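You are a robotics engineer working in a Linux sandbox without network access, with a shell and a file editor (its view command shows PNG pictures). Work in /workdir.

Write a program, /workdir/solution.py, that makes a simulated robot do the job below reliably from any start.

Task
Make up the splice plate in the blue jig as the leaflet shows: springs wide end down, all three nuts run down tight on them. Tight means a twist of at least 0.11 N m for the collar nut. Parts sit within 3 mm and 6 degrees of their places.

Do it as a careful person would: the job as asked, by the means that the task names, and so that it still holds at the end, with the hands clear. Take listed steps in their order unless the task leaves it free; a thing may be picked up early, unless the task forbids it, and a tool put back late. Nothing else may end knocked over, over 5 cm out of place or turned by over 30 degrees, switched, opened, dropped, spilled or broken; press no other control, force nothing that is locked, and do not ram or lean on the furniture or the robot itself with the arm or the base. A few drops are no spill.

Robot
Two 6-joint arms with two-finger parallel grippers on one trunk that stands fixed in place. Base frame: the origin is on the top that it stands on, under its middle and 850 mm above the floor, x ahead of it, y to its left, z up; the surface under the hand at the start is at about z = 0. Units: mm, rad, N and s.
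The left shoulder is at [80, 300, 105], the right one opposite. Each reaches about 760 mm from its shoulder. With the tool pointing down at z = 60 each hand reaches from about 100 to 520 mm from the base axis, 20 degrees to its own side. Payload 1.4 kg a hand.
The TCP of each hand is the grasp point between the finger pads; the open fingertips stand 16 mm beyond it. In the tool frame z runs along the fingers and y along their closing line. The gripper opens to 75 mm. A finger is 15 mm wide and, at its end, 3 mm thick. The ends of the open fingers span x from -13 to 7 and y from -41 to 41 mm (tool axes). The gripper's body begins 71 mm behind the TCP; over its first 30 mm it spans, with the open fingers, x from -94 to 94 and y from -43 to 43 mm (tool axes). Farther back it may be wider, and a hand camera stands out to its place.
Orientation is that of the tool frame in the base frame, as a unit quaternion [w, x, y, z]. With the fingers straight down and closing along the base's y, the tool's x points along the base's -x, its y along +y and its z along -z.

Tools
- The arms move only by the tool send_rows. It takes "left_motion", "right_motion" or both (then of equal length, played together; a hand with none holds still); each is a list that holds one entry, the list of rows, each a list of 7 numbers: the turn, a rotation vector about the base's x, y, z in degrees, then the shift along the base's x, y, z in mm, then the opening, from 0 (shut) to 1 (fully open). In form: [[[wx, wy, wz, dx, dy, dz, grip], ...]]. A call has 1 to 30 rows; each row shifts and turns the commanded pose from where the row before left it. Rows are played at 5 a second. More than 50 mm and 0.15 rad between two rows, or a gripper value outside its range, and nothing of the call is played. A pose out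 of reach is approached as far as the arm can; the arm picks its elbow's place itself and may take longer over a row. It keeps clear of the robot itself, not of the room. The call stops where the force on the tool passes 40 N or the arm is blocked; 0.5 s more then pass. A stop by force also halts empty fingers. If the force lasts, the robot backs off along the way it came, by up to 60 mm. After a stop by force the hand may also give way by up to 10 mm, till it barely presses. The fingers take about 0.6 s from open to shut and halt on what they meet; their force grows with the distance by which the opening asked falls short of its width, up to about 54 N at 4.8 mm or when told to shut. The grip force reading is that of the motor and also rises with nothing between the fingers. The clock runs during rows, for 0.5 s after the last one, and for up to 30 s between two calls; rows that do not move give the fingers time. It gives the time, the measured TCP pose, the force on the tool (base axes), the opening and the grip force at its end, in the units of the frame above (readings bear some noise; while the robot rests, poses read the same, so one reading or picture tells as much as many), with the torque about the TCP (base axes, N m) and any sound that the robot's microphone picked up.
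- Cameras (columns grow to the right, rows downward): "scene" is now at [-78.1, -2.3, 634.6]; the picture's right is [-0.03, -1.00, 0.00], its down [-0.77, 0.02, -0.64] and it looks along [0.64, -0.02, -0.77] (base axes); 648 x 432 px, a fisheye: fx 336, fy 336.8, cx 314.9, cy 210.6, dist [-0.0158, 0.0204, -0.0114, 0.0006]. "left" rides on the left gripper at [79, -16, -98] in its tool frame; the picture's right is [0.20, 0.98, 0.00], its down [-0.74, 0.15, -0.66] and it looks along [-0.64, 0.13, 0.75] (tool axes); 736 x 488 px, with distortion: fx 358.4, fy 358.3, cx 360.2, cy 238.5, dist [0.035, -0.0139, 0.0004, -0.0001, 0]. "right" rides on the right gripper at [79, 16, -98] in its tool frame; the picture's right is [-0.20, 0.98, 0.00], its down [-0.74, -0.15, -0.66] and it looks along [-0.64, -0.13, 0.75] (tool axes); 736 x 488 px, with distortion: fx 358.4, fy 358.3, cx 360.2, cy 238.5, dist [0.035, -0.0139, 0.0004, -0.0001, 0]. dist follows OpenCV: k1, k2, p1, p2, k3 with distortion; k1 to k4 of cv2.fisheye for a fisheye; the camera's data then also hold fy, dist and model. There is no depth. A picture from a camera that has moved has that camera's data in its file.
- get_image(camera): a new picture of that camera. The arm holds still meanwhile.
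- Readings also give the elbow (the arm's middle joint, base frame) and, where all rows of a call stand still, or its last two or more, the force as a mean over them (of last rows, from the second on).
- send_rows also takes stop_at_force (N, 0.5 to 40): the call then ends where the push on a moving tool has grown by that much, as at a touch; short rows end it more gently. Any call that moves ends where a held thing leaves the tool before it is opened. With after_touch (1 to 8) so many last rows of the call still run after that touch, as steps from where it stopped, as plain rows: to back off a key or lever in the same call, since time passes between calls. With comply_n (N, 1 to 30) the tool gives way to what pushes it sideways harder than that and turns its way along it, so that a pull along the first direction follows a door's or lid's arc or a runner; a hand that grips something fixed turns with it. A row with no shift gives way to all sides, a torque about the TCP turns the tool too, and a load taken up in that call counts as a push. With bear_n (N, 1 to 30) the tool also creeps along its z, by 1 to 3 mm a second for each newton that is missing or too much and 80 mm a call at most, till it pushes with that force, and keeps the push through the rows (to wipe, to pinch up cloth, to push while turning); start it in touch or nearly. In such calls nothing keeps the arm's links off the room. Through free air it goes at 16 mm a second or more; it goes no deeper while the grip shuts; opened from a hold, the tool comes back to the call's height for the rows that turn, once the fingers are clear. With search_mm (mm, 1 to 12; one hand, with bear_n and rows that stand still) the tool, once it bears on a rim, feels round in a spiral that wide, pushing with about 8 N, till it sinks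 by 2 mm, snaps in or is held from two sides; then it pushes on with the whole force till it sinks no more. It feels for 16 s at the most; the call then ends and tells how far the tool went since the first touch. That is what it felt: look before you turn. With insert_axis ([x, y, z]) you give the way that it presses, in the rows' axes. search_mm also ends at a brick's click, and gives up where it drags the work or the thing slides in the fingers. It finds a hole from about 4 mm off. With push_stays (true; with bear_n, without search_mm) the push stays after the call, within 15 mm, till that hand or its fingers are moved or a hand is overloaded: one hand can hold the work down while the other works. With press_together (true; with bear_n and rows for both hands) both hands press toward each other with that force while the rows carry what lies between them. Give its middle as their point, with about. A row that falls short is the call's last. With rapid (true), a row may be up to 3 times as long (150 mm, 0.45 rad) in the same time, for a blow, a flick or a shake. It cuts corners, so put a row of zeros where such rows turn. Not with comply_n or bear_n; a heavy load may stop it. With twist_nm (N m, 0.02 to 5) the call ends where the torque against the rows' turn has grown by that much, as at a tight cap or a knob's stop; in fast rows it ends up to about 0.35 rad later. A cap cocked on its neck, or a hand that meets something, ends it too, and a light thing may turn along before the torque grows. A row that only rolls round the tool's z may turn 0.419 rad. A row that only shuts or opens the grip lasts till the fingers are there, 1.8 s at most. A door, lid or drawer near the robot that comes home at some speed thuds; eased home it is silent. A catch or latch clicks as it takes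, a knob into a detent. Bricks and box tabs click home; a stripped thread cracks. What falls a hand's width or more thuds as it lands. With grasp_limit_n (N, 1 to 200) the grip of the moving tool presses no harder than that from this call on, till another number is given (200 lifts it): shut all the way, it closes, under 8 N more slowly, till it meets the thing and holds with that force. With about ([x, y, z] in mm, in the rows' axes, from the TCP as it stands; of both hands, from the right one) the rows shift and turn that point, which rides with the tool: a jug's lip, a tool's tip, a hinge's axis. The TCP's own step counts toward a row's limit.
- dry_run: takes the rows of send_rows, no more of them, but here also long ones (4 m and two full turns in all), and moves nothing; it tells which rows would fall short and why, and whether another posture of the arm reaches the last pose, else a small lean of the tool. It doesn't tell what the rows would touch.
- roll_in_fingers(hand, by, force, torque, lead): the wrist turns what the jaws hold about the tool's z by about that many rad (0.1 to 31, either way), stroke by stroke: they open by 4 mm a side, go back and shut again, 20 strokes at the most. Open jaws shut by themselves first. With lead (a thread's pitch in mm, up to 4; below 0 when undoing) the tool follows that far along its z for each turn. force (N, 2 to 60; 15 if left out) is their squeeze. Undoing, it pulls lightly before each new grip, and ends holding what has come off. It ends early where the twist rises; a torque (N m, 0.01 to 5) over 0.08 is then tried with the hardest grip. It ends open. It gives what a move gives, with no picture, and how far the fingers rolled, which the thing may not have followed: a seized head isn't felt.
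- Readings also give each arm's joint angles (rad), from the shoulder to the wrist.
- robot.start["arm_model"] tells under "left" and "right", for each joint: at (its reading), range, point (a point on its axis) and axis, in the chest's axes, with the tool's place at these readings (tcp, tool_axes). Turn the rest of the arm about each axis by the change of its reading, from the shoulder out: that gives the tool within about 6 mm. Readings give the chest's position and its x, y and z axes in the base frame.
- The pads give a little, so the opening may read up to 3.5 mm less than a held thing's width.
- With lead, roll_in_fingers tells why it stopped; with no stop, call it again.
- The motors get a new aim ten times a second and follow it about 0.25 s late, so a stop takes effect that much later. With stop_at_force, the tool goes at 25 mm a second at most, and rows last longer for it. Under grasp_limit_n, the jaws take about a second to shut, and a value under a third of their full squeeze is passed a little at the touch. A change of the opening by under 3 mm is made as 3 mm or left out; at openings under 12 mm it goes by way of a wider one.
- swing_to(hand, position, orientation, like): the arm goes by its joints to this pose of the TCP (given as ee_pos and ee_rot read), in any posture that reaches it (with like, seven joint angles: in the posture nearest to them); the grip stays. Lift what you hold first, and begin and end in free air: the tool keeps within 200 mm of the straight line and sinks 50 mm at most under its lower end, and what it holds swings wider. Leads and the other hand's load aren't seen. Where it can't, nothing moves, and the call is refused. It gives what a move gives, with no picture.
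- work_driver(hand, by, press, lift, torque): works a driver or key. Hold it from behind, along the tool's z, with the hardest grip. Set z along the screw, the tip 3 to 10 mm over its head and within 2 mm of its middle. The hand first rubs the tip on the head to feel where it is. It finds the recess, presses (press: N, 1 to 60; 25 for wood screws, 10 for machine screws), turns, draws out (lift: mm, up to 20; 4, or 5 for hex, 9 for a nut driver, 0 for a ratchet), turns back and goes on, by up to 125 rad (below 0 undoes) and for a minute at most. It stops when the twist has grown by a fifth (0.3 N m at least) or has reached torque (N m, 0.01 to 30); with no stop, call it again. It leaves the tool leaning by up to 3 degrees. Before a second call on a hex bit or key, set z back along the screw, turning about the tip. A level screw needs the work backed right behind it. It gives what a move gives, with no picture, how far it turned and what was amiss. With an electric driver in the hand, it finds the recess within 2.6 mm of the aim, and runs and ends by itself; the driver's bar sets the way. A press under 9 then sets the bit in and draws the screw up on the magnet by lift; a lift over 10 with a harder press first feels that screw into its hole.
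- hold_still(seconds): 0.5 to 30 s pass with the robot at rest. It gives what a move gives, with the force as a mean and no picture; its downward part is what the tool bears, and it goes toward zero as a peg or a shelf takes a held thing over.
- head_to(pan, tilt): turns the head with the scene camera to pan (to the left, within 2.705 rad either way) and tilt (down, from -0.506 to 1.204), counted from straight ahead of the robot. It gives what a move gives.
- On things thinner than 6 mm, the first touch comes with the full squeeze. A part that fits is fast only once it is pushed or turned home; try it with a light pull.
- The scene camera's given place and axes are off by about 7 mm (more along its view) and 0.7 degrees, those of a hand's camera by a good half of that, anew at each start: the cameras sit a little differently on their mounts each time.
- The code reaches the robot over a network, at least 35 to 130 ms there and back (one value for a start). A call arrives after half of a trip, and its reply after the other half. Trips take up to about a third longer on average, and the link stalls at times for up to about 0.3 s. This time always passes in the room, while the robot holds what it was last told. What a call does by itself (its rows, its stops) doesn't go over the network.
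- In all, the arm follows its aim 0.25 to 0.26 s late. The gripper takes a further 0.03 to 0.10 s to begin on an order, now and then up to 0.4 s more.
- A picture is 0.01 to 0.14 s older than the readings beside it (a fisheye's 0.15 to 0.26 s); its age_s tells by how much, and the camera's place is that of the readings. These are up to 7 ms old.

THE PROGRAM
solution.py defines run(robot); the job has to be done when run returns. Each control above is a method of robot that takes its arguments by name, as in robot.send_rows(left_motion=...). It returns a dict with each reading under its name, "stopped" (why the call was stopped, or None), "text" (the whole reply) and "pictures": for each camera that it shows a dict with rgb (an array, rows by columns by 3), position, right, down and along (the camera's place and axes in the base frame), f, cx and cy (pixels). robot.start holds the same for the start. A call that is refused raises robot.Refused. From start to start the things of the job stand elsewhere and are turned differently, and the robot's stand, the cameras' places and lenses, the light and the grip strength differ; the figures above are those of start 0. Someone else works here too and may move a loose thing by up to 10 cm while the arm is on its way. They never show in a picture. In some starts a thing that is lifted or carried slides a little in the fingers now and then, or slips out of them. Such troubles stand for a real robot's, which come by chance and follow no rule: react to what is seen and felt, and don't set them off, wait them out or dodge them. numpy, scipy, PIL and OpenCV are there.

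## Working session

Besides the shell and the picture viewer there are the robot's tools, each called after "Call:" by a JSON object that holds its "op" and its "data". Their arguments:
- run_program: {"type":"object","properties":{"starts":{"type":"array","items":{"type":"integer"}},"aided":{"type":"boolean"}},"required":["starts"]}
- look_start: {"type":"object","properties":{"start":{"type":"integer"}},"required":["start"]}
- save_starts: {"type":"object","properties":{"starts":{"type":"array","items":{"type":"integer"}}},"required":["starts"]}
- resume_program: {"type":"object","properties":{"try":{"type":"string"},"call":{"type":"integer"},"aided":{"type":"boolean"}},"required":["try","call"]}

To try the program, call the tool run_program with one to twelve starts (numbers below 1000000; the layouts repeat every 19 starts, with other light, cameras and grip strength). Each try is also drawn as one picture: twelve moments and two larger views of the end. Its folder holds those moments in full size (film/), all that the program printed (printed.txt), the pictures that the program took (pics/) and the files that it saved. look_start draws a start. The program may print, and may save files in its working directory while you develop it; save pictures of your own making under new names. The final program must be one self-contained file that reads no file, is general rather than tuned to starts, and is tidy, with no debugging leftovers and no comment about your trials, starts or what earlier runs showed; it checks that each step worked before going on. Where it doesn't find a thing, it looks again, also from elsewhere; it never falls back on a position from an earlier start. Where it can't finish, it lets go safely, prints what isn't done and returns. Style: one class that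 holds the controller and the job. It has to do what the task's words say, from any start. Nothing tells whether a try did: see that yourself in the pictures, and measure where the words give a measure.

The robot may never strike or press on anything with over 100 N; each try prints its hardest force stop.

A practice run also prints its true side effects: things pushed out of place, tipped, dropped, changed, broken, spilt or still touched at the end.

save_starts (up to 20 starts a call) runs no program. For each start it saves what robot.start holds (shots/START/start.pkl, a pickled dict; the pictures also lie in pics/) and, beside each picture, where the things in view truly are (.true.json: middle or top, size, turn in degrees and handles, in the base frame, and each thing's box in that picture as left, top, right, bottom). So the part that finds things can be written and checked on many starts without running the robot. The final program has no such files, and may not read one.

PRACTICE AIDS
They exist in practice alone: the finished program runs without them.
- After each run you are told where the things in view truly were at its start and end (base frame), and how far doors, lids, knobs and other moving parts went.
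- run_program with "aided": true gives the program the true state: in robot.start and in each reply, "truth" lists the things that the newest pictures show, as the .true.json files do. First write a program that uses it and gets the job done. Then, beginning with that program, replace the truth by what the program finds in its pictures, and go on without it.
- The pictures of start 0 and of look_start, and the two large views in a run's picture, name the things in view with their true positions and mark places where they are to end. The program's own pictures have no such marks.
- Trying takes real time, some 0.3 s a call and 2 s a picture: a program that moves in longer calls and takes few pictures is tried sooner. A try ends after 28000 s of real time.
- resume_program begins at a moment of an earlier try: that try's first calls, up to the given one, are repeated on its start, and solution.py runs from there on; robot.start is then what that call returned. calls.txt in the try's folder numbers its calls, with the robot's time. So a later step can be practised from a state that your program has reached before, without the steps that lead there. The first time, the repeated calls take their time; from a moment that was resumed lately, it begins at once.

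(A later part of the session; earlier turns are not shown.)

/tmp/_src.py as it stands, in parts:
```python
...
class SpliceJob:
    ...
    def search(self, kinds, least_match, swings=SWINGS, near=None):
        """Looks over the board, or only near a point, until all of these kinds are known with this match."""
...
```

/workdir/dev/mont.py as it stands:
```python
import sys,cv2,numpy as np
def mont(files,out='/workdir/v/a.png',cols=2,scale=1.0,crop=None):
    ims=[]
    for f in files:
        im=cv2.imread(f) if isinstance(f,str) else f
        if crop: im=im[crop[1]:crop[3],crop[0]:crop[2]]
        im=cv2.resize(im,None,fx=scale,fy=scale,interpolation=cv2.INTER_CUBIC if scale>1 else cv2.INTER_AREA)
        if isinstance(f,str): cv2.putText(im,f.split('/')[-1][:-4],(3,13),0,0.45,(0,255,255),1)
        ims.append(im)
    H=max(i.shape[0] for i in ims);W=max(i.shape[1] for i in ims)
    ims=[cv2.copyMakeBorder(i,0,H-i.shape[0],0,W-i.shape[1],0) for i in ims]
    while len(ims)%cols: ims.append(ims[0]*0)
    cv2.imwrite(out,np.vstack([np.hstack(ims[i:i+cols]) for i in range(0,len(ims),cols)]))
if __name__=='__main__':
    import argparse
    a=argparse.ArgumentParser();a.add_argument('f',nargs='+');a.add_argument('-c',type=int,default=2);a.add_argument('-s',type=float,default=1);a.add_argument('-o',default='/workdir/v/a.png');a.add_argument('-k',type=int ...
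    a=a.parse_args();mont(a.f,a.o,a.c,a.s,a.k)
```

```bash
cd /workdir/dev; cat seatstat.py; cat lib.py | head -60; for r in ../runs/015_*; do echo $r; grep ^END $r/dev.txt | sed 's/.*cpu [0-9]* //; s/[][(),'"'"']//g'; done
```

```text
import re,sys,glob,numpy as np
np.set_printoptions(linewidth=200,suppress=True,precision=2)
num=lambda s:np.array(list(map(float,s.split())))
D={}
for r in sorted(sum([glob.glob(f'/workdir/runs/{a}_*') for a in sys.argv[1:]],[])):
    L=open(r+'/dev.txt').read().split('\n'); side=lean=None
    for i,l in enumerate(L):
        m=re.search(r"plan (\w+) (\S+) \('(\w)', 'lean', (-?\d+)",l)
        if m: side,lean=m[3],int(m[4])
        m=re.search(r'(let go|seat [\d.]+|load [\d.]+ d \[.*?\]) (\w+) \[(.*?)\] lean (\S+).*true \[(.*?)\]',l)
        if m:
            k,b,t=m[2],num(m[3]),num(m[5]); p=round(t[1]/100)*100
            if abs(t[0])<6 and abs(t[1]-p)<6 and t[2]<70 and k in('plate','washer','spring'):
                D.setdefault((k,m[1].split()[0]),[]).append((side=='l',p,*(b-t)[:2],t[0],t[1]-p,b[0],b[1]-p))
for k,v in sorted(D.items()):
    v=np.array(v,float)
    for s in (1,0):
        w=v[v[:,0]==s]
        if len(w): print(k,'LR'[1-s],len(w),'believed-true',w[:,2:4].mean(0),w[:,2:4].std(0),'| true off',w[:,4:6].mean(0),w[:,4:6].std(0),'| believed off',w[:,6:8].mean(0),w[:,6:8].std(0))
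import glob,pickle,json,sys,os
sys.path.insert(0,'/workdir/dev')
from mont import mont
_src=''.join(open(_f).read() for _f in sorted(glob.glob('/workdir/src/*.py'))); open('/tmp/_src.py','w').write(_src); exec(compile(_src,'/tmp/_src.py','exec'))
def qm(q): return Rotation.from_quat([q[1],q[2],q[3],q[0]]).as_matrix()
def loadpic(f):
    d=json.load(open(f+'.json')); d['rgb']=cv2.imread(f+'.png')[...,::-1]; return d
def frames(run):
    L=pickle.load(open(run+'/log.pkl','rb')); fs=sorted(glob.glob(run+'/pics/*.png'),key=lambda f:int(os.path.basename(f).split('_')[0])); fs=[f[:-4] for f in fs if '/000_' not in f]
    j=0;out=[];last=None
    for n,t,k,e,dt in L:
        if n=='get_image': out.append((fs[j],k['camera'],last,t)); j+=1
        elif 'left_ee_pos' in e: last=e
    return out
def overlay(view,edges,k=3,box=None,color=(0,0,255),pad=15,size=None):
    im=np.clip(np.exp(view.log)-25,0,255); im=(255*(im/255)**.75).astype(np.uint8)[...,::-1]
    uv=project(view,edges[:,:3]) if len(edges) else np.zeros((0,2))
    if box is None:
        c=(uv.min(0)+uv.max(0))/2; r=(uv.max(0)-uv.min(0)).max()/2+pad; box=[*(c-r),*(c+r)]
    if size: k=size/(box[2]-box[0])
    M=np.array([[k,0,-box[0]*k],[0,k,-box[1]*k]],float)
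    o=cv2.warpAffine(np.ascontiguousarray(im),M,(int(round((box[2]-box[0])*k)),int(round((box[3]-box[1])*k))),flags=cv2.INTER_CUBIC)
    for p in uv:
        if abs(p).max()<2000: cv2.circle(o,tuple(((p-box[:2])*k*16).astype(int)),14,color,-1,cv2.LINE_AA,4)
    return o
np.set_printoptions(linewidth=200,suppress=True,precision=2)
KINDS={'bare bolt':BOLT,'splice plate':PLATE,'dished washer':WASHER,'cone spring':SPRING,'collar nut':NUT}
BYNAME={k.name:k for k in KINDS.values()}
def recs(run):
    V=pickle.load(open(run+'/views.pkl','rb')); fs=sorted([f[:-4] for f in glob.glob(run+'/pics/*.png') if '/000_' not in f],key=lambda f:int(os.path.basename(f).split('_')[0]))
    L=[i for n,i,k,e,dt in pickle.load(open(run+'/log.pkl','rb')) if n=='get_image']; m=dict(zip(L,fs[len(fs)-len(L):]))
    for v in V: v['file']=m[v['n']]
    return V
def loadview(r):
    v=make_view(loadpic(r['file']),r['mount']); SpliceJob.mask_gripper(v,r['opening']); v.pose=r['pose']; v.tool=r['tool']; v.opening=r['opening']; v.rec=r; v.anchored=r['anchored']; return v
JIGS={0:(280,100),1:(280,100),2:(280,0),3:(280,100),4:(230,50),5:(280,500),6:(230,150),7:(280,50),8:(230,100),9:(280,150),10:(280,100),11:(280,150),12:(230,100),13:(230,0),14:(230,200),15:(230,50),16:(280,150),17:(280,100),18:(280,200)}
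def jig_of(run): return np.array([*JIGS[int(run.rstrip('/').split('start')[-1])%19],0.])
../runs/015_start57
plate 0 0 40 0 90 bolt 0 0 52 0 88 washer 0 100 44 0 51 spring 2 100 57 0 -91 bolt 0 100 52 0 88 washer 0 2 44 0 -152 spring 0 2 57 0 173 bolt 0 -100 52 0 88 washer 0 -99 44 0 -62 spring 0 -99 57 0 -140 nut 0 100 74 0 -56 nut 0 0 74 0 101 nut 0 -100 74 0 -142
../runs/015_start58
plate 0 -4 40 0 90 washer 1 97 44 0 56 bolt 0 0 52 0 88 washer 2 -1 44 0 58 spring 1 -1 57 0 -144 bolt 0 -100 52 0 -92 washer 2 -100 44 0 0 spring 2 -100 57 0 12 nut 0 100 74 0 -83 nut 0 0 74 0 97 nut 0 -100 74 0 42
../runs/015_start59
plate 0 -1 40 0 90 washer 1 97 44 0 -165 spring -1 99 57 0 -114 bolt 0 0 52 0 88 washer 1 -1 44 0 -13 spring 1 -2 57 0 17 bolt 0 -100 52 0 -92 washer -1 -100 44 0 -45 spring 0 -99 57 0 147 nut 0 100 74 0 -83 nut 0 0 74 0 161 nut 0 -100 74 0 160
../runs/015_start60
plate 0 -1 40 0 90 bolt 0 -1 52 0 -92 washer -1 99 44 0 60 spring 2 100 57 0 -27 bolt 0 -100 52 0 88 washer 2 1 44 0 -121 spring -1 0 57 0 88 bolt 0 99 52 0 88 washer 2 -101 44 0 -34 spring 0 -101 57 0 -87 nut 0 -1 74 0 40 nut 0 99 74 0 -141 nut 0 -100 74 0 -21
../runs/015_start62
plate 0 1 40 0 -90 bolt 0 0 52 0 -92 washer -1 99 44 0 -15 spring -1 99 57 0 -27 bolt 0 -100 52 0 88 washer -1 0 44 0 -61 spring 1 1 57 0 -25 bolt 0 100 52 0 88 washer -2 -100 44 0 -91 spring -2 -101 57 0 13 nut 0 100 74 0 -103 nut 0 0 74 0 -141 nut 0 -100 74 0 -142
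../runs/015_start64
plate 0 0 40 0 90 bolt 0 -100 52 0 88 washer 1 98 44 0 -30 spring -1 100 57 0 170 bolt 0 100 52 0 88 washer 1 0 44 0 -105 spring 1 -2 57 0 16 bolt 0 0 52 0 88 washer 1 -100 44 0 -15 spring 2 -100 57 0 -18 nut 0 100 74 0 -21 nut 0 0 74 0 158 nut 0 -100 74 0 -83
../runs/015_start65
plate -1 0 40 0 90 bolt 0 100 52 0 -92 washer 1 101 44 0 60 spring 0 100 57 0 55 bolt 0 -100 52 0 88 washer 0 1 44 0 -110 spring 1 -1 57 0 36 bolt 0 0 52 0 -92 washer 1 -98 44 0 -30 spring 1 -99 57 0 159 nut 0 100 74 0 -32 nut 0 0 74 0 40 nut 0 -100 74 0 -96
../runs/015_start68
plate 0 0 40 0 90 bolt 0 -101 52 0 -92 washer 2 98 44 0 59 bolt 0 -1 52 0 -92 washer 1 -2 44 0 0 spring 1 -2 57 0 -51 washer 1 -100 44 0 -17 spring 1 -98 57 0 74 nut 0 99 74 0 159 nut 0 -1 74 0 -23 nut 0 -101 74 0 -22
../runs/015_start70
plate 0 -1 40 0 90 bolt 0 99 52 0 88 washer 2 100 44 0 -59 spring 1 100 57 0 -55 washer 0 -1 44 0 -60 spring 1 -1 57 0 0 bolt 0 -101 52 0 -92 washer -1 -101 44 0 -75 spring -1 -101 57 0 -15 nut 0 99 74 0 98 nut 0 0 74 0 -78 nut 0 -101 74 0 -83
../runs/015_start73
plate 0 -1 40 0 90 bolt 0 -101 52 0 -92 washer 2 99 44 0 60 spring -2 99 57 0 -167 bolt 0 -1 52 0 -92 washer 1 1 44 0 -16 spring 1 -1 57 0 42 bolt 0 99 52 0 -92 washer 2 -99 44 0 25 spring 1 -104 57 0 -114 nut 0 99 74 0 -141 nut 0 -1 74 0 98 nut 0 -101 74 0 157
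../runs/015_start74
plate 0 -1 40 0 90 bolt 0 -100 52 0 89 washer -1 100 44 0 60 spring -1 101 57 0 -167 bolt 0 0 52 0 -92 washer 2 -2 44 0 151 spring 0 -1 57 0 -52 bolt 0 100 52 0 89 washer 2 -99 44 0 -60 spring 0 -99 57 0 -113 nut 0 0 74 0 158 nut 0 100 74 0 38 nut 0 -100 75 0 -100
../runs/015_start75
plate 0 -2 40 0 90 bolt 0 99 52 0 -92 washer 0 97 44 0 -57 spring 1 98 57 0 -80 bolt 0 -1 52 0 -92 washer 0 -102 44 0 33 spring 1 -1 57 0 151 bolt 0 -101 52 0 88 washer 1 0 44 0 -85 spring 0 -101 57 0 96 nut 0 99 74 0 -144 nut 0 -1 74 0 -83 nut 0 -101 74 0 -21
```

```bash
cd /workdir/dev; cat seatview.py; cat relstat.py; OMP_NUM_THREADS=1 python relstat.py 015 | tail -80
```

```text
# seatview.py kind start:n ... : check_seat replayed, with overlay
from lib import *
def mk(r):
    job=SpliceJob.__new__(SpliceJob); job.fitted=[SimpleNamespace(kind=BYNAME[k],pose=p,place=round(p[1,3]/100)*100) for k,p in r['fitted']]; job.loose=[SimpleNamespace(kind=BYNAME[k],pose=p,match=.8,failures=0) for k,p in r['loose']]
    v=loadview(r); v.arm=SimpleNamespace(held=r['held'] and SimpleNamespace(kind=BYNAME[r['held'][0]],pose=r['held'][1])); return job,v
TN={k.name:n for n,k in KINDS.items()}
def truth(run,r,kind,p):
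    return min([t['centre']-jig_of(run) for t in r['truth'] if t['name']==TN[kind.name]],key=lambda c:np.linalg.norm(c-p))
if __name__=='__main__':
  kind=BYNAME[sys.argv[1]]; ims=[];ims2=[]
  for a in sys.argv[2:]:
    s,n=a.split(':'); run=sorted(glob.glob(f'/workdir/runs/*_start{s}'))[-1]; r=[r for r in recs(run) if r['n']==int(n)][0]; job,v=mk(r)
    place=round(apply(r['tool'],[0,0,60])[1]/100)*100; t=job.check_seat(v,kind,place); print(a,t.match,middle(kind,t.pose),truth(run,r,kind,middle(kind,t.pose)),bearing(t.pose[:3,0]))
    E=part_edges(v,kind,t.pose,job.screen(v.arm,v.tool)); uv=project(v,E[:,:3]); c=(uv.min(0)+uv.max(0))/2; h=(uv.max(0)-uv.min(0)).max()/2+22; b=[*(c-h),*(c+h)]
    ims.append(overlay(v,E[:0],box=b,size=360)); ims2.append(overlay(v,E,box=b,size=360))
  mont(ims+ims2,cols=len(ims))
# errors in the tool's axes: held belief at the last look before release, the truth before opening and after, and the seat measure
from lib import *
import re
TN={k.name:n for n,k in KINDS.items()}
num=lambda s:np.array(list(map(float,s.split())))
D={}
for run in sorted(sum([glob.glob(f'/workdir/runs/{a}_*') for a in sys.argv[1:]],[])):
    J=jig_of(run); V={r['n']:r for r in pickle.load(open(run+'/views.pkl','rb'))}; L={x[1]:x for x in pickle.load(open(run+'/log.pkl','rb'))}
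    T=open(run+'/dev.txt').read().split('\n')
    for i,l in enumerate(T):
        m=re.search(r'^ *(\d+) .*let go (\w+) \[(.*?)\] lean (\S+).*true \[(.*?)\]',l)
        if m and m[2] in('washer','spring') and 'seat' in T[i+1]:
            n,k,b,t=int(m[1]),m[2],num(m[3]),num(m[5]); p=round(t[1]/100)*100
            if abs(t[0])>6 or abs(t[1]-p)>6 or t[2]>60: continue
            s=num(re.search(r'seat [\d.]+ \w+ \[(.*?)\]',T[i+1])[1]); R=V[n+1]['tool'][:3,:3]; y=unit(R[:2,1]); x=np.array([y[1],-y[0]])*np.sign(R[0,0]*y[1]-R[1,0]*y[0]); A=np.array([x,y])
            t0=min([q['centre']-J for q in L[n-3][3]['truth'] if q['name']==TN[k]],key=lambda c:np.linalg.norm(c-t))
            P=np.array([0,p]); D.setdefault(k,[]).append(np.r_[A@(b[:2]-P),A@(t0-b)[:2],(t0-b)[2],A@(t-t0)[:2],A@(s-t)[:2],A@(t[:2]-P),int(run[-2:]),n,np.degrees(np.arccos(-R[2,2]))])
for k,v in D.items():
    v=np.array(v); print(k,len(v))
    for nm,sl in (('believed off',slice(0,2)),('true held - believed',slice(2,5)),('release shift',slice(5,7)),('seat measure - true',slice(7,9)),('final',slice(9,11))): print('  ',nm,v[:,sl].mean(0),v[:,sl].std(0))
    print(v[np.hypot(*v[:,9:11].T)>2.6].round(1))
washer 43
   believed off [-0.43  0.11] [0.74 0.64]
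   true held - believed [ 0.53 -0.24  1.07] [1.51 1.2  2.48]
   release shift [-0.15 -0.11] [0.45 0.37]
   seat measure - true [-0.08 -0.08] [1.5  1.27]
   final [-0.05 -0.24] [1.77 1.23]
[[ -0.    0.4   3.1  -1.1   4.3  -1.   -1.7   0.6   0.6   2.1  -2.4  58.  376.    6.7]
 [ -0.6  -2.   -0.4  -1.    2.    0.    0.    0.2   0.4  -1.   -3.   58.  394.    0.8]
 [  0.2   0.    1.5   1.4  -0.8   0.9  -0.4  -1.3  -1.6   2.7   1.   58.  433.    2. ]
 [ -1.7   0.3  -0.7  -2.4   0.3   0.    0.    0.7   0.9  -2.4  -2.1  60.  363.    0.1]
 [  0.5  -0.6   6.8   3.4  12.7   0.    0.   -7.6  -6.5   7.3   2.8  74.  508.   10.2]
 [ -1.5  -1.1  -0.5  -0.9   0.7   0.    0.    0.2   0.8  -2.   -2.   75.  333.    1.5]
 [ -2.3   0.6  -0.6   0.1   0.2   0.    0.    1.3  -1.   -2.9   0.7  75.  407.    1. ]]
spring 49
   believed off [-0.18 -0.05] [0.68 0.43]
   true held - believed [-0.22  0.2   1.6 ] [1.53 1.46 2.21]
   release shift [ 0.04 -0.12] [0.27 0.42]
   seat measure - true [0.49 0.14] [1.34 0.64]
   final [-0.37  0.02] [1.62 1.58]
[[  -0.8    0.4   -1.9   -0.8    1.4    0.     0.     1.2    1.3   -2.8   -0.5   58.   571.     2.6]
 [  -0.9   -0.3   -0.9   -1.    -0.8   -0.5   -0.9   -0.3    0.5   -2.3   -2.2   58.   651.     0.9]
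 [  -1.3   -0.6   -1.5    1.9    1.2    0.     0.     3.5   -0.9   -2.7    1.2   60.   445.    24.4]
 [   0.3   -0.4   -2.7   -1.1   -1.     0.     0.     0.     0.8   -2.4   -1.4   60.   495.     4.8]
 [   0.1   -1.3    2.5   -0.5    1.     0.     0.    -0.7    0.4    2.6   -1.8   60.   526.     6.2]
 [  -0.2    0.2   -0.3   -1.1    3.8   -0.2   -2.2    1.1    0.7   -0.8   -3.1   60.   579.     0.7]
 [  -0.3   -0.4    2.3   -2.     1.2    0.     0.    -1.9    0.7    2.    -2.4   64.   457.    24.4]
 [  -1.4   -0.3   -1.5    0.7    1.4    0.     0.     3.2   -0.4   -3.     0.3   68.   540.    19.3]
 [  -0.6    0.6   -2.2   -0.9    1.6    0.     0.     5.3    1.2   -2.8   -0.3   73.   591.     7. ]
 [  -1.6    0.5   -0.7    2.9    8.9    0.     0.     0.8   -0.    -2.3    3.5   74.  1055.     1.2]
 [  -0.7   -0.4   -1.3    4.     1.4    0.     0.     0.9   -0.4   -2.     3.6   74.  1084.     0.8]
 [  -0.1   -0.     2.2    2.1    8.9    0.     0.     1.8   -0.1    2.1    2.1   74.  1113.     2. ]
 [   0.2   -0.1   -2.4    3.6    0.4    0.     0.     1.1   -0.2   -2.2    3.5   74.  1137.     1.5]
 [  -1.8   -0.3    3.9    3.9   -0.3    0.     0.     1.1    0.1    2.1    3.5   74.  1164.    12.9]
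 [   0.4    0.6    2.6    2.4    7.9    0.     0.    -0.2    0.2    3.     3.    74.  1197.     0.5]
 [  -0.4    0.2   -2.4    3.     2.2    0.9   -1.1   -0.4   -0.1   -1.9    2.1   74.  1225.     0.8]]
```

```bash
cd /workdir/dev; cat lg.sh; ./lg.sh 015_start73 870 935 | cut -c1-210; OMP_NUM_THREADS=1 python seatstat.py 015 | grep plate
```

```text
#!/bin/bash
# lg.sh run from to : compact log between call numbers
awk -v a=$2 -v b=$3 '$1+0>=a && $1+0<=b || (/SHORT|STOP|SOUND|REFUSED/ && $2+0>=a && $2+0<=b)' /workdir/runs/$1/dev.txt | sed -e 's/ jump .*//; s/ F \[.*//; s/  */ /g; s/\[ /[/g; s/\.\([] ]\)/\1/g; s/RuntimeError//; s/yaw \(-*[0-9]*\)\.0/yaw \1/; s/'"'"'//g' | cut -c1-170
 870 t1238 locate 1.00 nut [29.8 -176.7 19 ] lean 0.1 yaw 0 | true [30 -177 19] tilt 0 yaw 60
 872 t1240 locate 1.00 nut [29.8 -176.6 19 ] lean 0.1 yaw 59 | true [30 -177 19] tilt 0 yaw 60
 875 t1242 adv 3 short -0.0 miss [-0.3 1.3 -0 ]
 876 t1244 width 19.8
 879 t1251 load 0.53 d [-5 0 -1 0 -2 -0] nut [1.8 -99.1 117.9] lean 1.9 yaw 149 | true [1 -100 119] tilt 1 yaw 150
 879 t1251 bolt True bolt [-0.1 -100.1 52 ] lean 0.0 yaw 90 | true [0 -100 52] tilt 0 yaw -90
 885 t1256 adv 6 short -1.0 miss [0.2 -1.2 -1 ]
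 886 t1256 load 0.52 d [0 0 -0 -0 -0 -0] nut [0.3 -99.4 90.2] lean 0.7 yaw 150 | true [0 -100 92] tilt 1 yaw 151
 894 t1262 adv 8 short 3.6 miss [-0.7 -0.8 3.6]
 895 t1265 roll -200 True tool [0.9 -93.1 99.6] w 19.8
 898 t1270 TROUBLE (the nut is no longer on its bolt) [attempt, run_down, regrip, check_nut, check_nut]
 901 t1275 ATTEMPT nut -100.0 cpu 144
 903 t1280 seat 0.31 nut [-2.2 -99.3 73.8] lean 0.0 yaw 27 | true [4 -57 49] tilt 180 yaw 26
 905 t1283 seat 0.23 nut [-1.4 -101 76.5] lean 0.1 yaw 23 | true [4 -57 49] tilt 180 yaw 26
 907 t1288 seat 0.38 nut [0.9 -97.7 73.6] lean 0.1 yaw 14 | true [4 -57 49] tilt 180 yaw 26
 907 t1288 search None [nut]
 909 t1292 note 0.36 nut [-3.4 -55.8 49.1] lean 180.0 yaw -18 | true [4 -57 49] tilt 180 yaw 26
 915 t1299 note 0.44 nut [2.6 -55.8 49.1] lean 179.5 yaw -34 | true [4 -57 49] tilt 180 yaw 26
 921 t1309 note 0.49 nut [4.8 -56.8 49.3] lean 178.5 yaw -34 | true [4 -57 49] tilt 180 yaw 26
 921 t1309 searched; missing []
 921 t1309 plan nut -100.0 (right, lean, -140, lvl, 0.5, bite, 3.5, open, 45, give, 0.0, relay)
 924 t1321 FORGET 0.49 nut [4.8 -56.8 49.3] lean 178.5 yaw -34 | true [4 -57 49] tilt 180 yaw 26
 924 t1321 TROUBLE (the nut is no longer where it was seen) [attempt, approach, locate, locate]
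 927 t1327 ATTEMPT nut -100.0 cpu 155
 929 t1329 seat 0.33 nut [-0.8 -101.5 74 ] lean 0.0 yaw -1 | true [4 -57 49] tilt 180 yaw 26
 932 t1338 seat 0.20 nut [-1.9 -100.8 76.6] lean 0.0 yaw 25 | true [4 -57 49] tilt 180 yaw 26
 934 t1343 seat 0.37 nut [1.2 -97.9 73.7] lean 0.1 yaw 38 | true [4 -57 49] tilt 180 yaw 26
 934 t1343 search None [nut]
('plate', 'let') R 13 believed-true [0.12 0.57] [0.65 0.9 ] | true off [-0.08 -0.46] [0.47 0.75] | believed off [0.05 0.11] [0.31 0.6 ]
('plate', 'load') R 13 believed-true [0.28 0.65] [0.46 1.1 ] | true off [ 0.08 -0.15] [0.62 1.41] | believed off [0.35 0.5 ] [0.43 1.24]
('plate', 'seat') R 13 believed-true [ 0.19 -0.34] [0.54 0.62] | true off [-0.08 -0.46] [0.47 0.75] | believed off [ 0.12 -0.8 ] [0.4  0.48]
```

```bash
cd /workdir/dev; grep -h ' seat ' ../runs/015_start*/dev.txt | awk '{print $5, $4}' | sort | awk '{n[$1]++; s[$1]=s[$1]" "$2} END {for (k in n) print k, n[k], s[k]}'; grep -h ' roll ' ../runs/015_start*/dev.txt | sed 's/.*tool \[//; s/\].*//' | awk '{x=$1; y=$2-100*int(($2+150)/100)+100; d=sqrt(x*x+y*y); printf "%.0f\n", d}' | sort -n | uniq -c
```

```text
washer 54  0.06 0.07 0.07 0.15 0.15 0.17 0.20 0.22 0.25 0.28 0.42 0.44 0.47 0.48 0.48 0.49 0.49 0.50 0.51 0.51 0.51 0.53 0.54 0.54 0.55 0.55 0.57 0.57 0.58 0.58 0.60 0.60 0.61 0.61 0.61 0.61 0.61 0.61 0.63 0.63 0.64 0.65 0.66 0.66 0.67 0.67 0.69 0.69 0.70 0.71 0.72 0.72 0.77 0.83
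nut 34  0.18 0.20 0.20 0.21 0.21 0.23 0.23 0.23 0.31 0.31 0.31 0.32 0.33 0.33 0.33 0.33 0.35 0.35 0.36 0.36 0.36 0.37 0.37 0.38 0.57 0.61 0.63 0.64 0.64 0.65 0.68 0.68 0.69 0.69
plate 13  0.69 0.71 0.71 0.71 0.74 0.75 0.77 0.78 0.80 0.81 0.81 0.82 0.83
bolt 36  0.50 0.51 0.56 0.57 0.57 0.58 0.59 0.60 0.60 0.60 0.60 0.61 0.62 0.63 0.63 0.63 0.63 0.64 0.64 0.65 0.65 0.66 0.66 0.67 0.69 0.69 0.70 0.70 0.70 0.71 0.71 0.71 0.72 0.74 0.76 0.76
spring 50  0.53 0.54 0.55 0.57 0.58 0.59 0.59 0.60 0.60 0.60 0.61 0.61 0.61 0.62 0.62 0.62 0.62 0.62 0.62 0.63 0.63 0.64 0.64 0.65 0.65 0.66 0.66 0.66 0.67 0.67 0.67 0.68 0.68 0.68 0.68 0.69 0.69 0.69 0.70 0.70 0.71 0.72 0.72 0.72 0.72 0.73 0.74 0.74 0.74 0.82
     20 0
    171 1
    130 2
     40 3
      5 4
      2 5
      2 6
      2 7
```

```bash
cd /workdir/dev; cat > /tmp/a.py <<'E'
import re,glob,numpy as np
num=lambda s:np.array(list(map(float,s.split())))
F=[]
for r in sorted(glob.glob('/workdir/runs/01[45]_*')):
    L=open(r+'/dev.txt').read().split('\n')
    for i,l in enumerate(L):
        m=re.search(r'roll (\S+) (\w+) tool \[(.*?)\] w (\S+) F (\[.*?\])',l)
        if m:
            t=num(m[3]); d=np.hypot(t[0],t[1]-round(t[1]/100)*100); first='adv' in L[i-1]
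            if first: F.append(d)
            if d>3.6 or (first and 'TROUBLE' in ' '.join(L[i+1:i+3])): print(r[-11:],l[:110],'FIRST '+L[i-1][10:80] if first else '', '|', L[i+1][10:110])
print(np.sort(F).round(1))
E
python /tmp/a.py
```

```text
014_start44  837 t1277  roll -243 False tool [-3.2 -1.8 92.6] w 17.8 F [2.0, -0.4, 1.1] Tz 0.01  |   nut dz 0.5 dyaw -29 nut [ 0.6 -2.6 76.6] lean 0.1 yaw 41 | true [ 0. -1. 74.] tilt 0 yaw -18.0
014_start49  966 t1383  roll -181 True tool [ 1.1  2.  97. ] w 19.8 F [-1.5, -4.5, 11.6] Tz 0.06 FIRST   adv 8 short 6.7 miss [-0.6 -0.5  6.7] F [2.4, -2.0, 8.7] |  TROUBLE RuntimeError('the nut is no longer on its bolt') ['attempt', 'run_down', 'regrip', 'check_n
014_start49 1037 t1515  roll -242 False tool [-0.1 -4.5 89.9] w 17.9 F [-2.2, 2.3, -1.5] Tz 0.01  |   nut dz 1.3 dyaw -29 nut [-0.2 -2.5 74.4] lean 0.2 yaw 1 | true [ 0. -1. 74.] tilt 0 yaw 61.0
014_start49 1238 t1831  roll -215 False tool [   5.1 -100.7   88.2] w 18.4 F [4.3, -2.3, 3.3] Tz -0.02  |   nut dz 1.5 dyaw -20 nut [   1.1 -100.7   74.1] lean 0.1 yaw 40 | true [   0. -101.   74.] tilt 0 y
014_start54 1017 t1467  roll -60 False tool [ 4.   0.1 88.3] w 17.2 F [3.4, -1.3, 2.3] Tz -0.23  |  FITTED nut 0.0 [('plate', [-1, -2, 40], 0, 90), ('bolt', [0, -1, 52], 0, -92), ('washer', [0, 1, 44
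014_start56 1242 t1959  roll -244 False tool [-1.9 -4.6 89.3] w 18.6 F [1.3, -0.4, 2.0] Tz -0.01  |   nut dz 1.0 dyaw 17 nut [ 0.2 -2.2 75. ] lean 0.0 yaw 38 | true [ 0. -1. 74.] tilt 0 yaw 99.0
015_start59  713 t1095  roll -240 False tool [-1.1 95.3 91.4] w 19.1 F [1.5, -0.8, 2.1] Tz 0.0  |   nut dz -0.6 dyaw 17 nut [ 0.1 98.7 74.8] lean 0.3 yaw 38 | true [  0. 100.  74.] tilt 0 yaw -82.0
015_start62  698 t1022  roll -207 False tool [ -0.1 103.6  90.2] w 17.5 F [1.6, 4.5, 4.7] Tz 0.01  |   nut dz 0.8 dyaw -29 nut [  1.9 100.3  75.5] lean 0.2 yaw 19 | true [  0. 100.  74.] tilt 0 yaw -10
015_start62  911 t1388  roll -241 False tool [  -3.  -104.7   91. ] w 19.9 F [0.8, -0.6, 0.4] Tz -0.08  |   nut dz 1.1 dyaw -9 nut [  -0.1 -100.4   73.9] lean 0.1 yaw 43 | true [   0. -100.   74.] tilt 0 ya
015_start64  707 t1052  roll -240 True tool [  3.6   0.7 101. ] w 17.3 F [1.2, -2.7, 7.6] Tz 0.07  |   nut dz -0.6 dyaw 10 nut [ 0.2  0.2 81.9] lean 0.3 yaw 40 | true [ 0.  0. 82.] tilt 0 yaw -139.0
015_start65  815 t1262  roll -60 False tool [ 3.7  0.3 89.3] w 17.1 F [2.8, -0.3, 1.5] Tz -0.22  |  FITTED nut 0.0 [('plate', [-1, 0, 40], 0, 90), ('washer', [0, 2, 44], 0, -110), ('spring', [1, -1, 
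015_start65  929 t1445  roll -238 False tool [  5.6 -99.1  89.7] w 18.1 F [-1.2, -3.8, 0.3] Tz -0.03  |   nut dz 1.1 dyaw -28 nut [  0.7 -99.9  74.5] lean 0.3 yaw 26 | true [   0. -100.   74.] tilt 0 yaw 
015_start68  759 t1115  roll -244 False tool [-0.7 96.4 90.7] w 17.7 F [3.0, 0.8, 1.2] Tz -0.15  |   nut dz 1.0 dyaw 27 nut [ 0.5 98.1 75.2] lean 0.3 yaw 38 | true [  0. 100.  74.] tilt 0 yaw 158.0
015_start73  895 t1265  roll -200 True tool [  0.9 -93.1  99.6] w 19.8 F [1.8, 0.8, 8.4] Tz 0.07 FIRST   adv 8 short 3.6 miss [-0.7 -0.8  3.6] F [2.9, -2.1, 9.5] |  TROUBLE RuntimeError('the nut is no longer on its bolt') ['attempt', 'run_down', 'regrip', 'check_n
015_start74 1447 t2001  roll -194 True tool [ 0.4  2.4 96.9] w 19.8 F [-2.9, -0.7, 13.2] Tz 0.1 FIRST   adv 6 short 5.1 miss [-0.9 -0.5  5.1] F [1.0, -1.6, 11.5] |  TROUBLE RuntimeError('the nut is no longer on its bolt') ['attempt', 'run_down', 'regrip', 'check_n
015_start74 1531 t2153  roll -240 False tool [-3.5 -1.1 91.8] w 19.1 F [3.0, -1.7, 2.2] Tz -0.02  |   nut dz -0.7 dyaw -22 nut [ 0.9 -0.4 73.8] lean 0.1 yaw 43 | true [ 0.  0. 74.] tilt 0 yaw 163.0
015_start75  915 t1224  roll -243 False tool [-4.6 -1.2 92.7] w 17.6 F [2.2, -1.6, 1.4] Tz 0.01  |   nut dz 0.9 dyaw -27 nut [-0.1 -2.3 76.3] lean 0.1 yaw 42 | true [ 0. -1. 74.] tilt 0 yaw -78.0
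015_start75 1093 t1517  roll -212 False tool [  5.  -95.8  96. ] w 16.8 F [0.0, 3.8, 0.2] Tz -0.03  |   nut dz -0.4 dyaw 6 nut [  -0.3 -100.5   75. ] lean 0.3 yaw 42 | true [   0. -101.   74.] tilt 0 ya
[0.2 0.5 0.8 0.8 0.8 0.8 1.1 1.1 1.1 1.2 1.2 1.2 1.2 1.3 1.4 1.4 1.4 1.4
 1.5 1.5 1.5 1.5 1.6 1.6 1.6 1.7 1.7 1.8 1.9 2.  2.  2.1 2.1 2.1 2.2 2.3
 2.4 2.4 2.4 2.4 2.4 2.5 2.5 2.6 2.7 2.7 2.7 3.  3.1 3.2 3.4 7. ]
```

```bash
cd /workdir/dev; ./lg.sh 014_start49 945 985 | cut -c1-200; cat tr.py; python tr.py 014_start49 r nut 960 971;  python tr.py 015_start73 r nut 888 899; ./lg.sh 015_start74 1435 1456; python tr.py 015_start74 r nut 1442 1451
```

```text
 947 t1360 adv 4 short -3.4 miss [-1 0.8 -3.4]
 948 t1362 width 19.8
 951 t1369 load 0.49 d [1 -0 0 -0 -1 -0] nut [-0.9 3.4 119.1] lean 1.6 yaw 150 | true [0 3 117] tilt 1 yaw 150
 951 t1369 bolt True bolt [-0.1 1.4 52 ] lean 0.0 yaw 90 | true [0 -1 52] tilt 0 yaw -90
 956 t1373 adv 5 short 0.2 miss [0.9 -0.9 0.2]
 957 t1373 load 0.51 d [0 -0 -0 -0 0 -0] nut [0.2 0.2 92.1] lean 0.8 yaw 151 | true [1 1 90] tilt 2 yaw 150
 965 t1380 adv 8 short 6.7 miss [-0.6 -0.5 6.7]
 966 t1383 roll -181 True tool [1.1 2 97 ] w 19.8
 969 t1388 TROUBLE (the nut is no longer on its bolt) [attempt, run_down, regrip, check_nut, check_nut]
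 972 t1393 ATTEMPT nut 0.0 cpu 216
 974 t1398 seat 0.56 nut [-0.6 0.1 84.4] lean 0.1 yaw 5 | true [-1 0 84] tilt 0 yaw -176
 974 t1398 search [-0.64 0.73 78.74] []
 974 t1398 searched; missing []
 974 t1398 plan nut 0.0 (left, lean, 0, lvl, 8.5, bite, 3.5, open, 38, direct)
 976 t1400 locate 0.56 nut [-1.1 0.2 84.6] lean 0.2 yaw 5 | true [-1 0 84] tilt 0 yaw -176
 976 t1400 plan nut 0.0 (left, lean, 0, lvl, 8.5, bite, 3.5, open, 38, direct)
 978 t1402 locate 0.59 nut [-1.6 0.9 84.9] lean 0.2 yaw 5 | true [-1 0 84] tilt 0 yaw -176
 983 t1406 adv 5 short 0.2 miss [0.3 -0.9 0.2]
 984 t1408 width 19.8
 985 t1410 roll -96 True tool [0.1 0.5 100.5] w 19.8
# tr.py run side name n0 n1 : truth of nearest thing of that name to the tool, per call, in read tool frame too
import pickle,sys,numpy as np
from scipy.spatial.transform import Rotation as Ro
np.set_printoptions(linewidth=200,suppress=True,precision=1)
run,side,nm,a,b=sys.argv[1],{'l':'left','r':'right'}[sys.argv[2]],sys.argv[3],int(sys.argv[4]),int(sys.argv[5])
for name,n,k,e,_ in pickle.load(open(f'/workdir/runs/{run}/log.pkl','rb')):
    if a<=n<=b and side+'_ee_pos' in e:
        p=np.array(e[side+'_ee_pos']); q=e[side+'_ee_rot']; R=Ro.from_quat([*q[1:],q[0]]).as_matrix()
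        T=[t for t in e.get('truth',[]) if nm in t['name'] and 'tilt' in t]; t=min(T,key=lambda t:np.linalg.norm(t['centre']-p)) if T else None
        yaw=np.degrees(np.arctan2(-R[1,0],-R[0,0]))
        print(n,'%.0f'%e['time_s'],p,'yaw %.0f'%yaw,'F',np.array(e[side+'_wrist_force']),'w',e[side+'_width'],t and ('| %s tilt %s yaw %.0f rel %s %.0f'%(np.array(t['centre']).astype(int),t['tilt'],t['yaw'],(t['centre']-p)@R,(t['yaw']-yaw+180)%360-180)),e['stopped'] or '')
960 1376 [ 203.3 -421.7  173.3] yaw -40 F [ 1.1 -0.3  0.4] w 33.8 | [ 403 -310    7] tilt 180 yaw -155 rel [-42.6 215.4 178.3] -115 
961 1377 [ 203.3 -421.7  173.3] yaw -40 F [ 1.8  0.3 -0.3] w 33.8 | [ 403 -310    7] tilt 180 yaw -155 rel [-42.6 215.4 178.3] -115 
962 1378 [ 203.3 -421.7  173.3] yaw -40 F [ 0.8 -0.4 -0.3] w 33.8 | [ 403 -310    7] tilt 180 yaw -155 rel [-42.6 215.4 178.3] -115 
963 1378 [ 203.3 -421.7  173.3] yaw -40 F [ 0.8 -0.6 -0.5] w 33.8 | [ 403 -310    7] tilt 180 yaw -155 rel [-42.6 215.4 178.3] -115 
964 1379 [ 203.3 -421.7  173.3] yaw -40 F [-0.1 -0.3 -0.1] w 33.8 | [ 403 -310    7] tilt 180 yaw -155 rel [-42.6 215.4 178.3] -115 
965 1380 [ 203.3 -421.7  173.3] yaw -40 F [ 0.6 -0.6  0.8] w 33.8 | [ 403 -310    7] tilt 180 yaw -155 rel [-42.6 215.4 178.3] -115 
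966 1383 [ 203.4 -421.7  173.3] yaw -40 F [-0.5  0.8 -1.3] w 33.8 | [ 403 -310    7] tilt 180 yaw -155 rel [-42.5 215.3 178.3] -115 
967 1385 [ 203.4 -421.7  173.3] yaw -40 F [-1.5  1.  -1.6] w 33.8 | [ 403 -310    7] tilt 180 yaw -155 rel [-42.5 215.3 178.3] -115 
968 1388 [ 203.4 -421.7  173.4] yaw -40 F [-0.3  0.1 -1.5] w 33.8 | [ 403 -310    7] tilt 180 yaw -155 rel [-42.5 215.3 178.4] -115 
970 1390 [ 203.4 -421.7  173.4] yaw -40 F [-0.9  1.3 -1.7] w 33.8 | [ 403 -310    7] tilt 180 yaw -155 rel [-42.5 215.3 178.4] -115 
971 1391 [ 203.4 -421.7  173.4] yaw -40 F [ 0.3 -0.4 -0.9] w 33.8 | [ 403 -310    7] tilt 180 yaw -155 rel [-42.5 215.3 178.4] -115 
888 1258 [ 204.4 -420.5  174. ] yaw -39 F [ 0.  -0.8  0.1] w 33.8 | [279  50  88] tilt 1 yaw 151 rel [251.6 412.3  32.1] -170 
889 1258 [ 204.4 -420.5  174. ] yaw -39 F [ 0.9 -1.   0.4] w 33.8 | [279  50  88] tilt 1 yaw 151 rel [251.6 412.3  32.1] -170 
890 1259 [ 204.4 -420.5  174. ] yaw -39 F [-0.4 -1.2 -0.2] w 33.8 | [278  49  88] tilt 2 yaw 151 rel [251.7 410.9  32. ] -170 
891 1260 [ 204.4 -420.5  174. ] yaw -39 F [-0.4 -0.4  0.8] w 33.8 | [279  48  88] tilt 2 yaw 150 rel [250.3 410.8  32.3] -171 
892 1260 [ 204.4 -420.5  174. ] yaw -39 F [ 0.4  0.2 -0.6] w 33.8 | [280  48  87] tilt 2 yaw 150 rel [249.8 411.4  33.5] -171 
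893 1261 [ 204.4 -420.5  174. ] yaw -39 F [ 0.  -0.2 -0.4] w 33.8 | [279  48  85] tilt 2 yaw 150 rel [251.  410.8  35.3] -171 
894 1262 [ 204.4 -420.5  174. ] yaw -39 F [0.2 0.4 0.2] w 33.8 | [278  48  84] tilt 2 yaw 150 rel [252.  410.1  36.1] -171 
895 1265 [ 204.3 -420.5  174. ] yaw -39 F [ 0.   0.  -0.4] w 33.8 | [281  57  85] tilt 2 yaw -47 rel [254.9 419.1  34.4] -8 
896 1267 [ 204.3 -420.5  174. ] yaw -39 F [ 1.3 -0.6 -0.6] w 33.8 | [284  93  49] tilt 180 yaw 26 rel [283.1 448.7  65. ] 65 
897 1270 [ 204.3 -420.4  174. ] yaw -39 F [ 0.6 -1.   0.5] w 33.8 | [284  93  49] tilt 180 yaw 26 rel [283.  448.6  65. ] 65 
899 1272 [ 204.3 -420.4  174. ] yaw -39 F [ 0.2 -0.4  0.2] w 33.8 | [284  93  49] tilt 180 yaw 26 rel [283.  448.6  65. ] 65 
1439 t1993 adv 6 short 0.3 miss [0.3 -0.1 0.3]
1440 t1993 load 0.57 d [0 -0 -0 -0 0 -0] nut [-0.1 -0.2 92.5] lean 0.2 yaw 30 | true [0 0 91] tilt 1 yaw -90
1446 t1998 adv 6 short 5.1 miss [-0.9 -0.5 5.1]
1447 t2001 roll -194 True tool [0.4 2.4 96.9] w 19.8
1450 t2006 TROUBLE (the nut is no longer on its bolt) [attempt, run_down, regrip, check_nut, check_nut]
1453 t2010 ATTEMPT nut 0.0 cpu 235
1455 t2015 seat 0.57 nut [0.7 -0.4 81.9] lean 0.3 yaw 22 | true [0 0 84] tilt 0 yaw -96
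1455 t2015 search None []
1455 t2015 searched; missing []
1455 t2015 plan nut 0.0 (left, lean, 0, lvl, 8.5, bite, 3.5, open, 38, give, 0.0, direct)
1442 1994 [ 206.2 -420.2  171.1] yaw -38 F [ 0.5  0.  -0.2] w 74.9 | [ 429 -337    7] tilt 0 yaw -143 rel [-85.  205.7 184.3] -105 
1443 1995 [ 206.2 -420.2  171.1] yaw -38 F [ 0.1 -0.2  0.3] w 74.9 | [ 429 -337    7] tilt 0 yaw -143 rel [-85.  205.7 184.3] -105 
1444 1996 [ 206.2 -420.2  171.1] yaw -38 F [ 0.2 -0.2  0.2] w 74.9 | [ 429 -337    7] tilt 0 yaw -143 rel [-85.  205.7 184.3] -105 
1445 1997 [ 206.2 -420.2  171.1] yaw -38 F [-0.2 -0.4  0.3] w 74.9 | [ 429 -337    7] tilt 0 yaw -143 rel [-85.  205.7 184.3] -105 
1446 1998 [ 206.2 -420.2  171.1] yaw -38 F [ 0.5 -0.8  0.2] w 74.9 | [ 429 -337    7] tilt 0 yaw -143 rel [-85.  205.7 184.3] -105 
1447 2001 [ 206.2 -420.1  171.1] yaw -38 F [ 0.8 -0.8 -0.4] w 74.9 | [ 429 -337    7] tilt 0 yaw -143 rel [-85.1 205.6 184.3] -105 
1448 2002 [ 206.2 -420.2  171.1] yaw -38 F [ 0.  -1.3  1. ] w 74.9 | [ 429 -337    7] tilt 0 yaw -143 rel [-85.  205.7 184.3] -105 
1449 2006 [ 206.2 -420.1  171.1] yaw -38 F [ 0.8 -0.3  0.2] w 74.9 | [ 429 -337    7] tilt 0 yaw -143 rel [-85.1 205.6 184.3] -105 
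1451 2007 [ 206.1 -420.1  171.1] yaw -39 F [-0.2  0.  -0.3] w 74.9 | [ 429 -337    7] tilt 0 yaw -143 rel [-84.8 205.9 184.3] -104 
```

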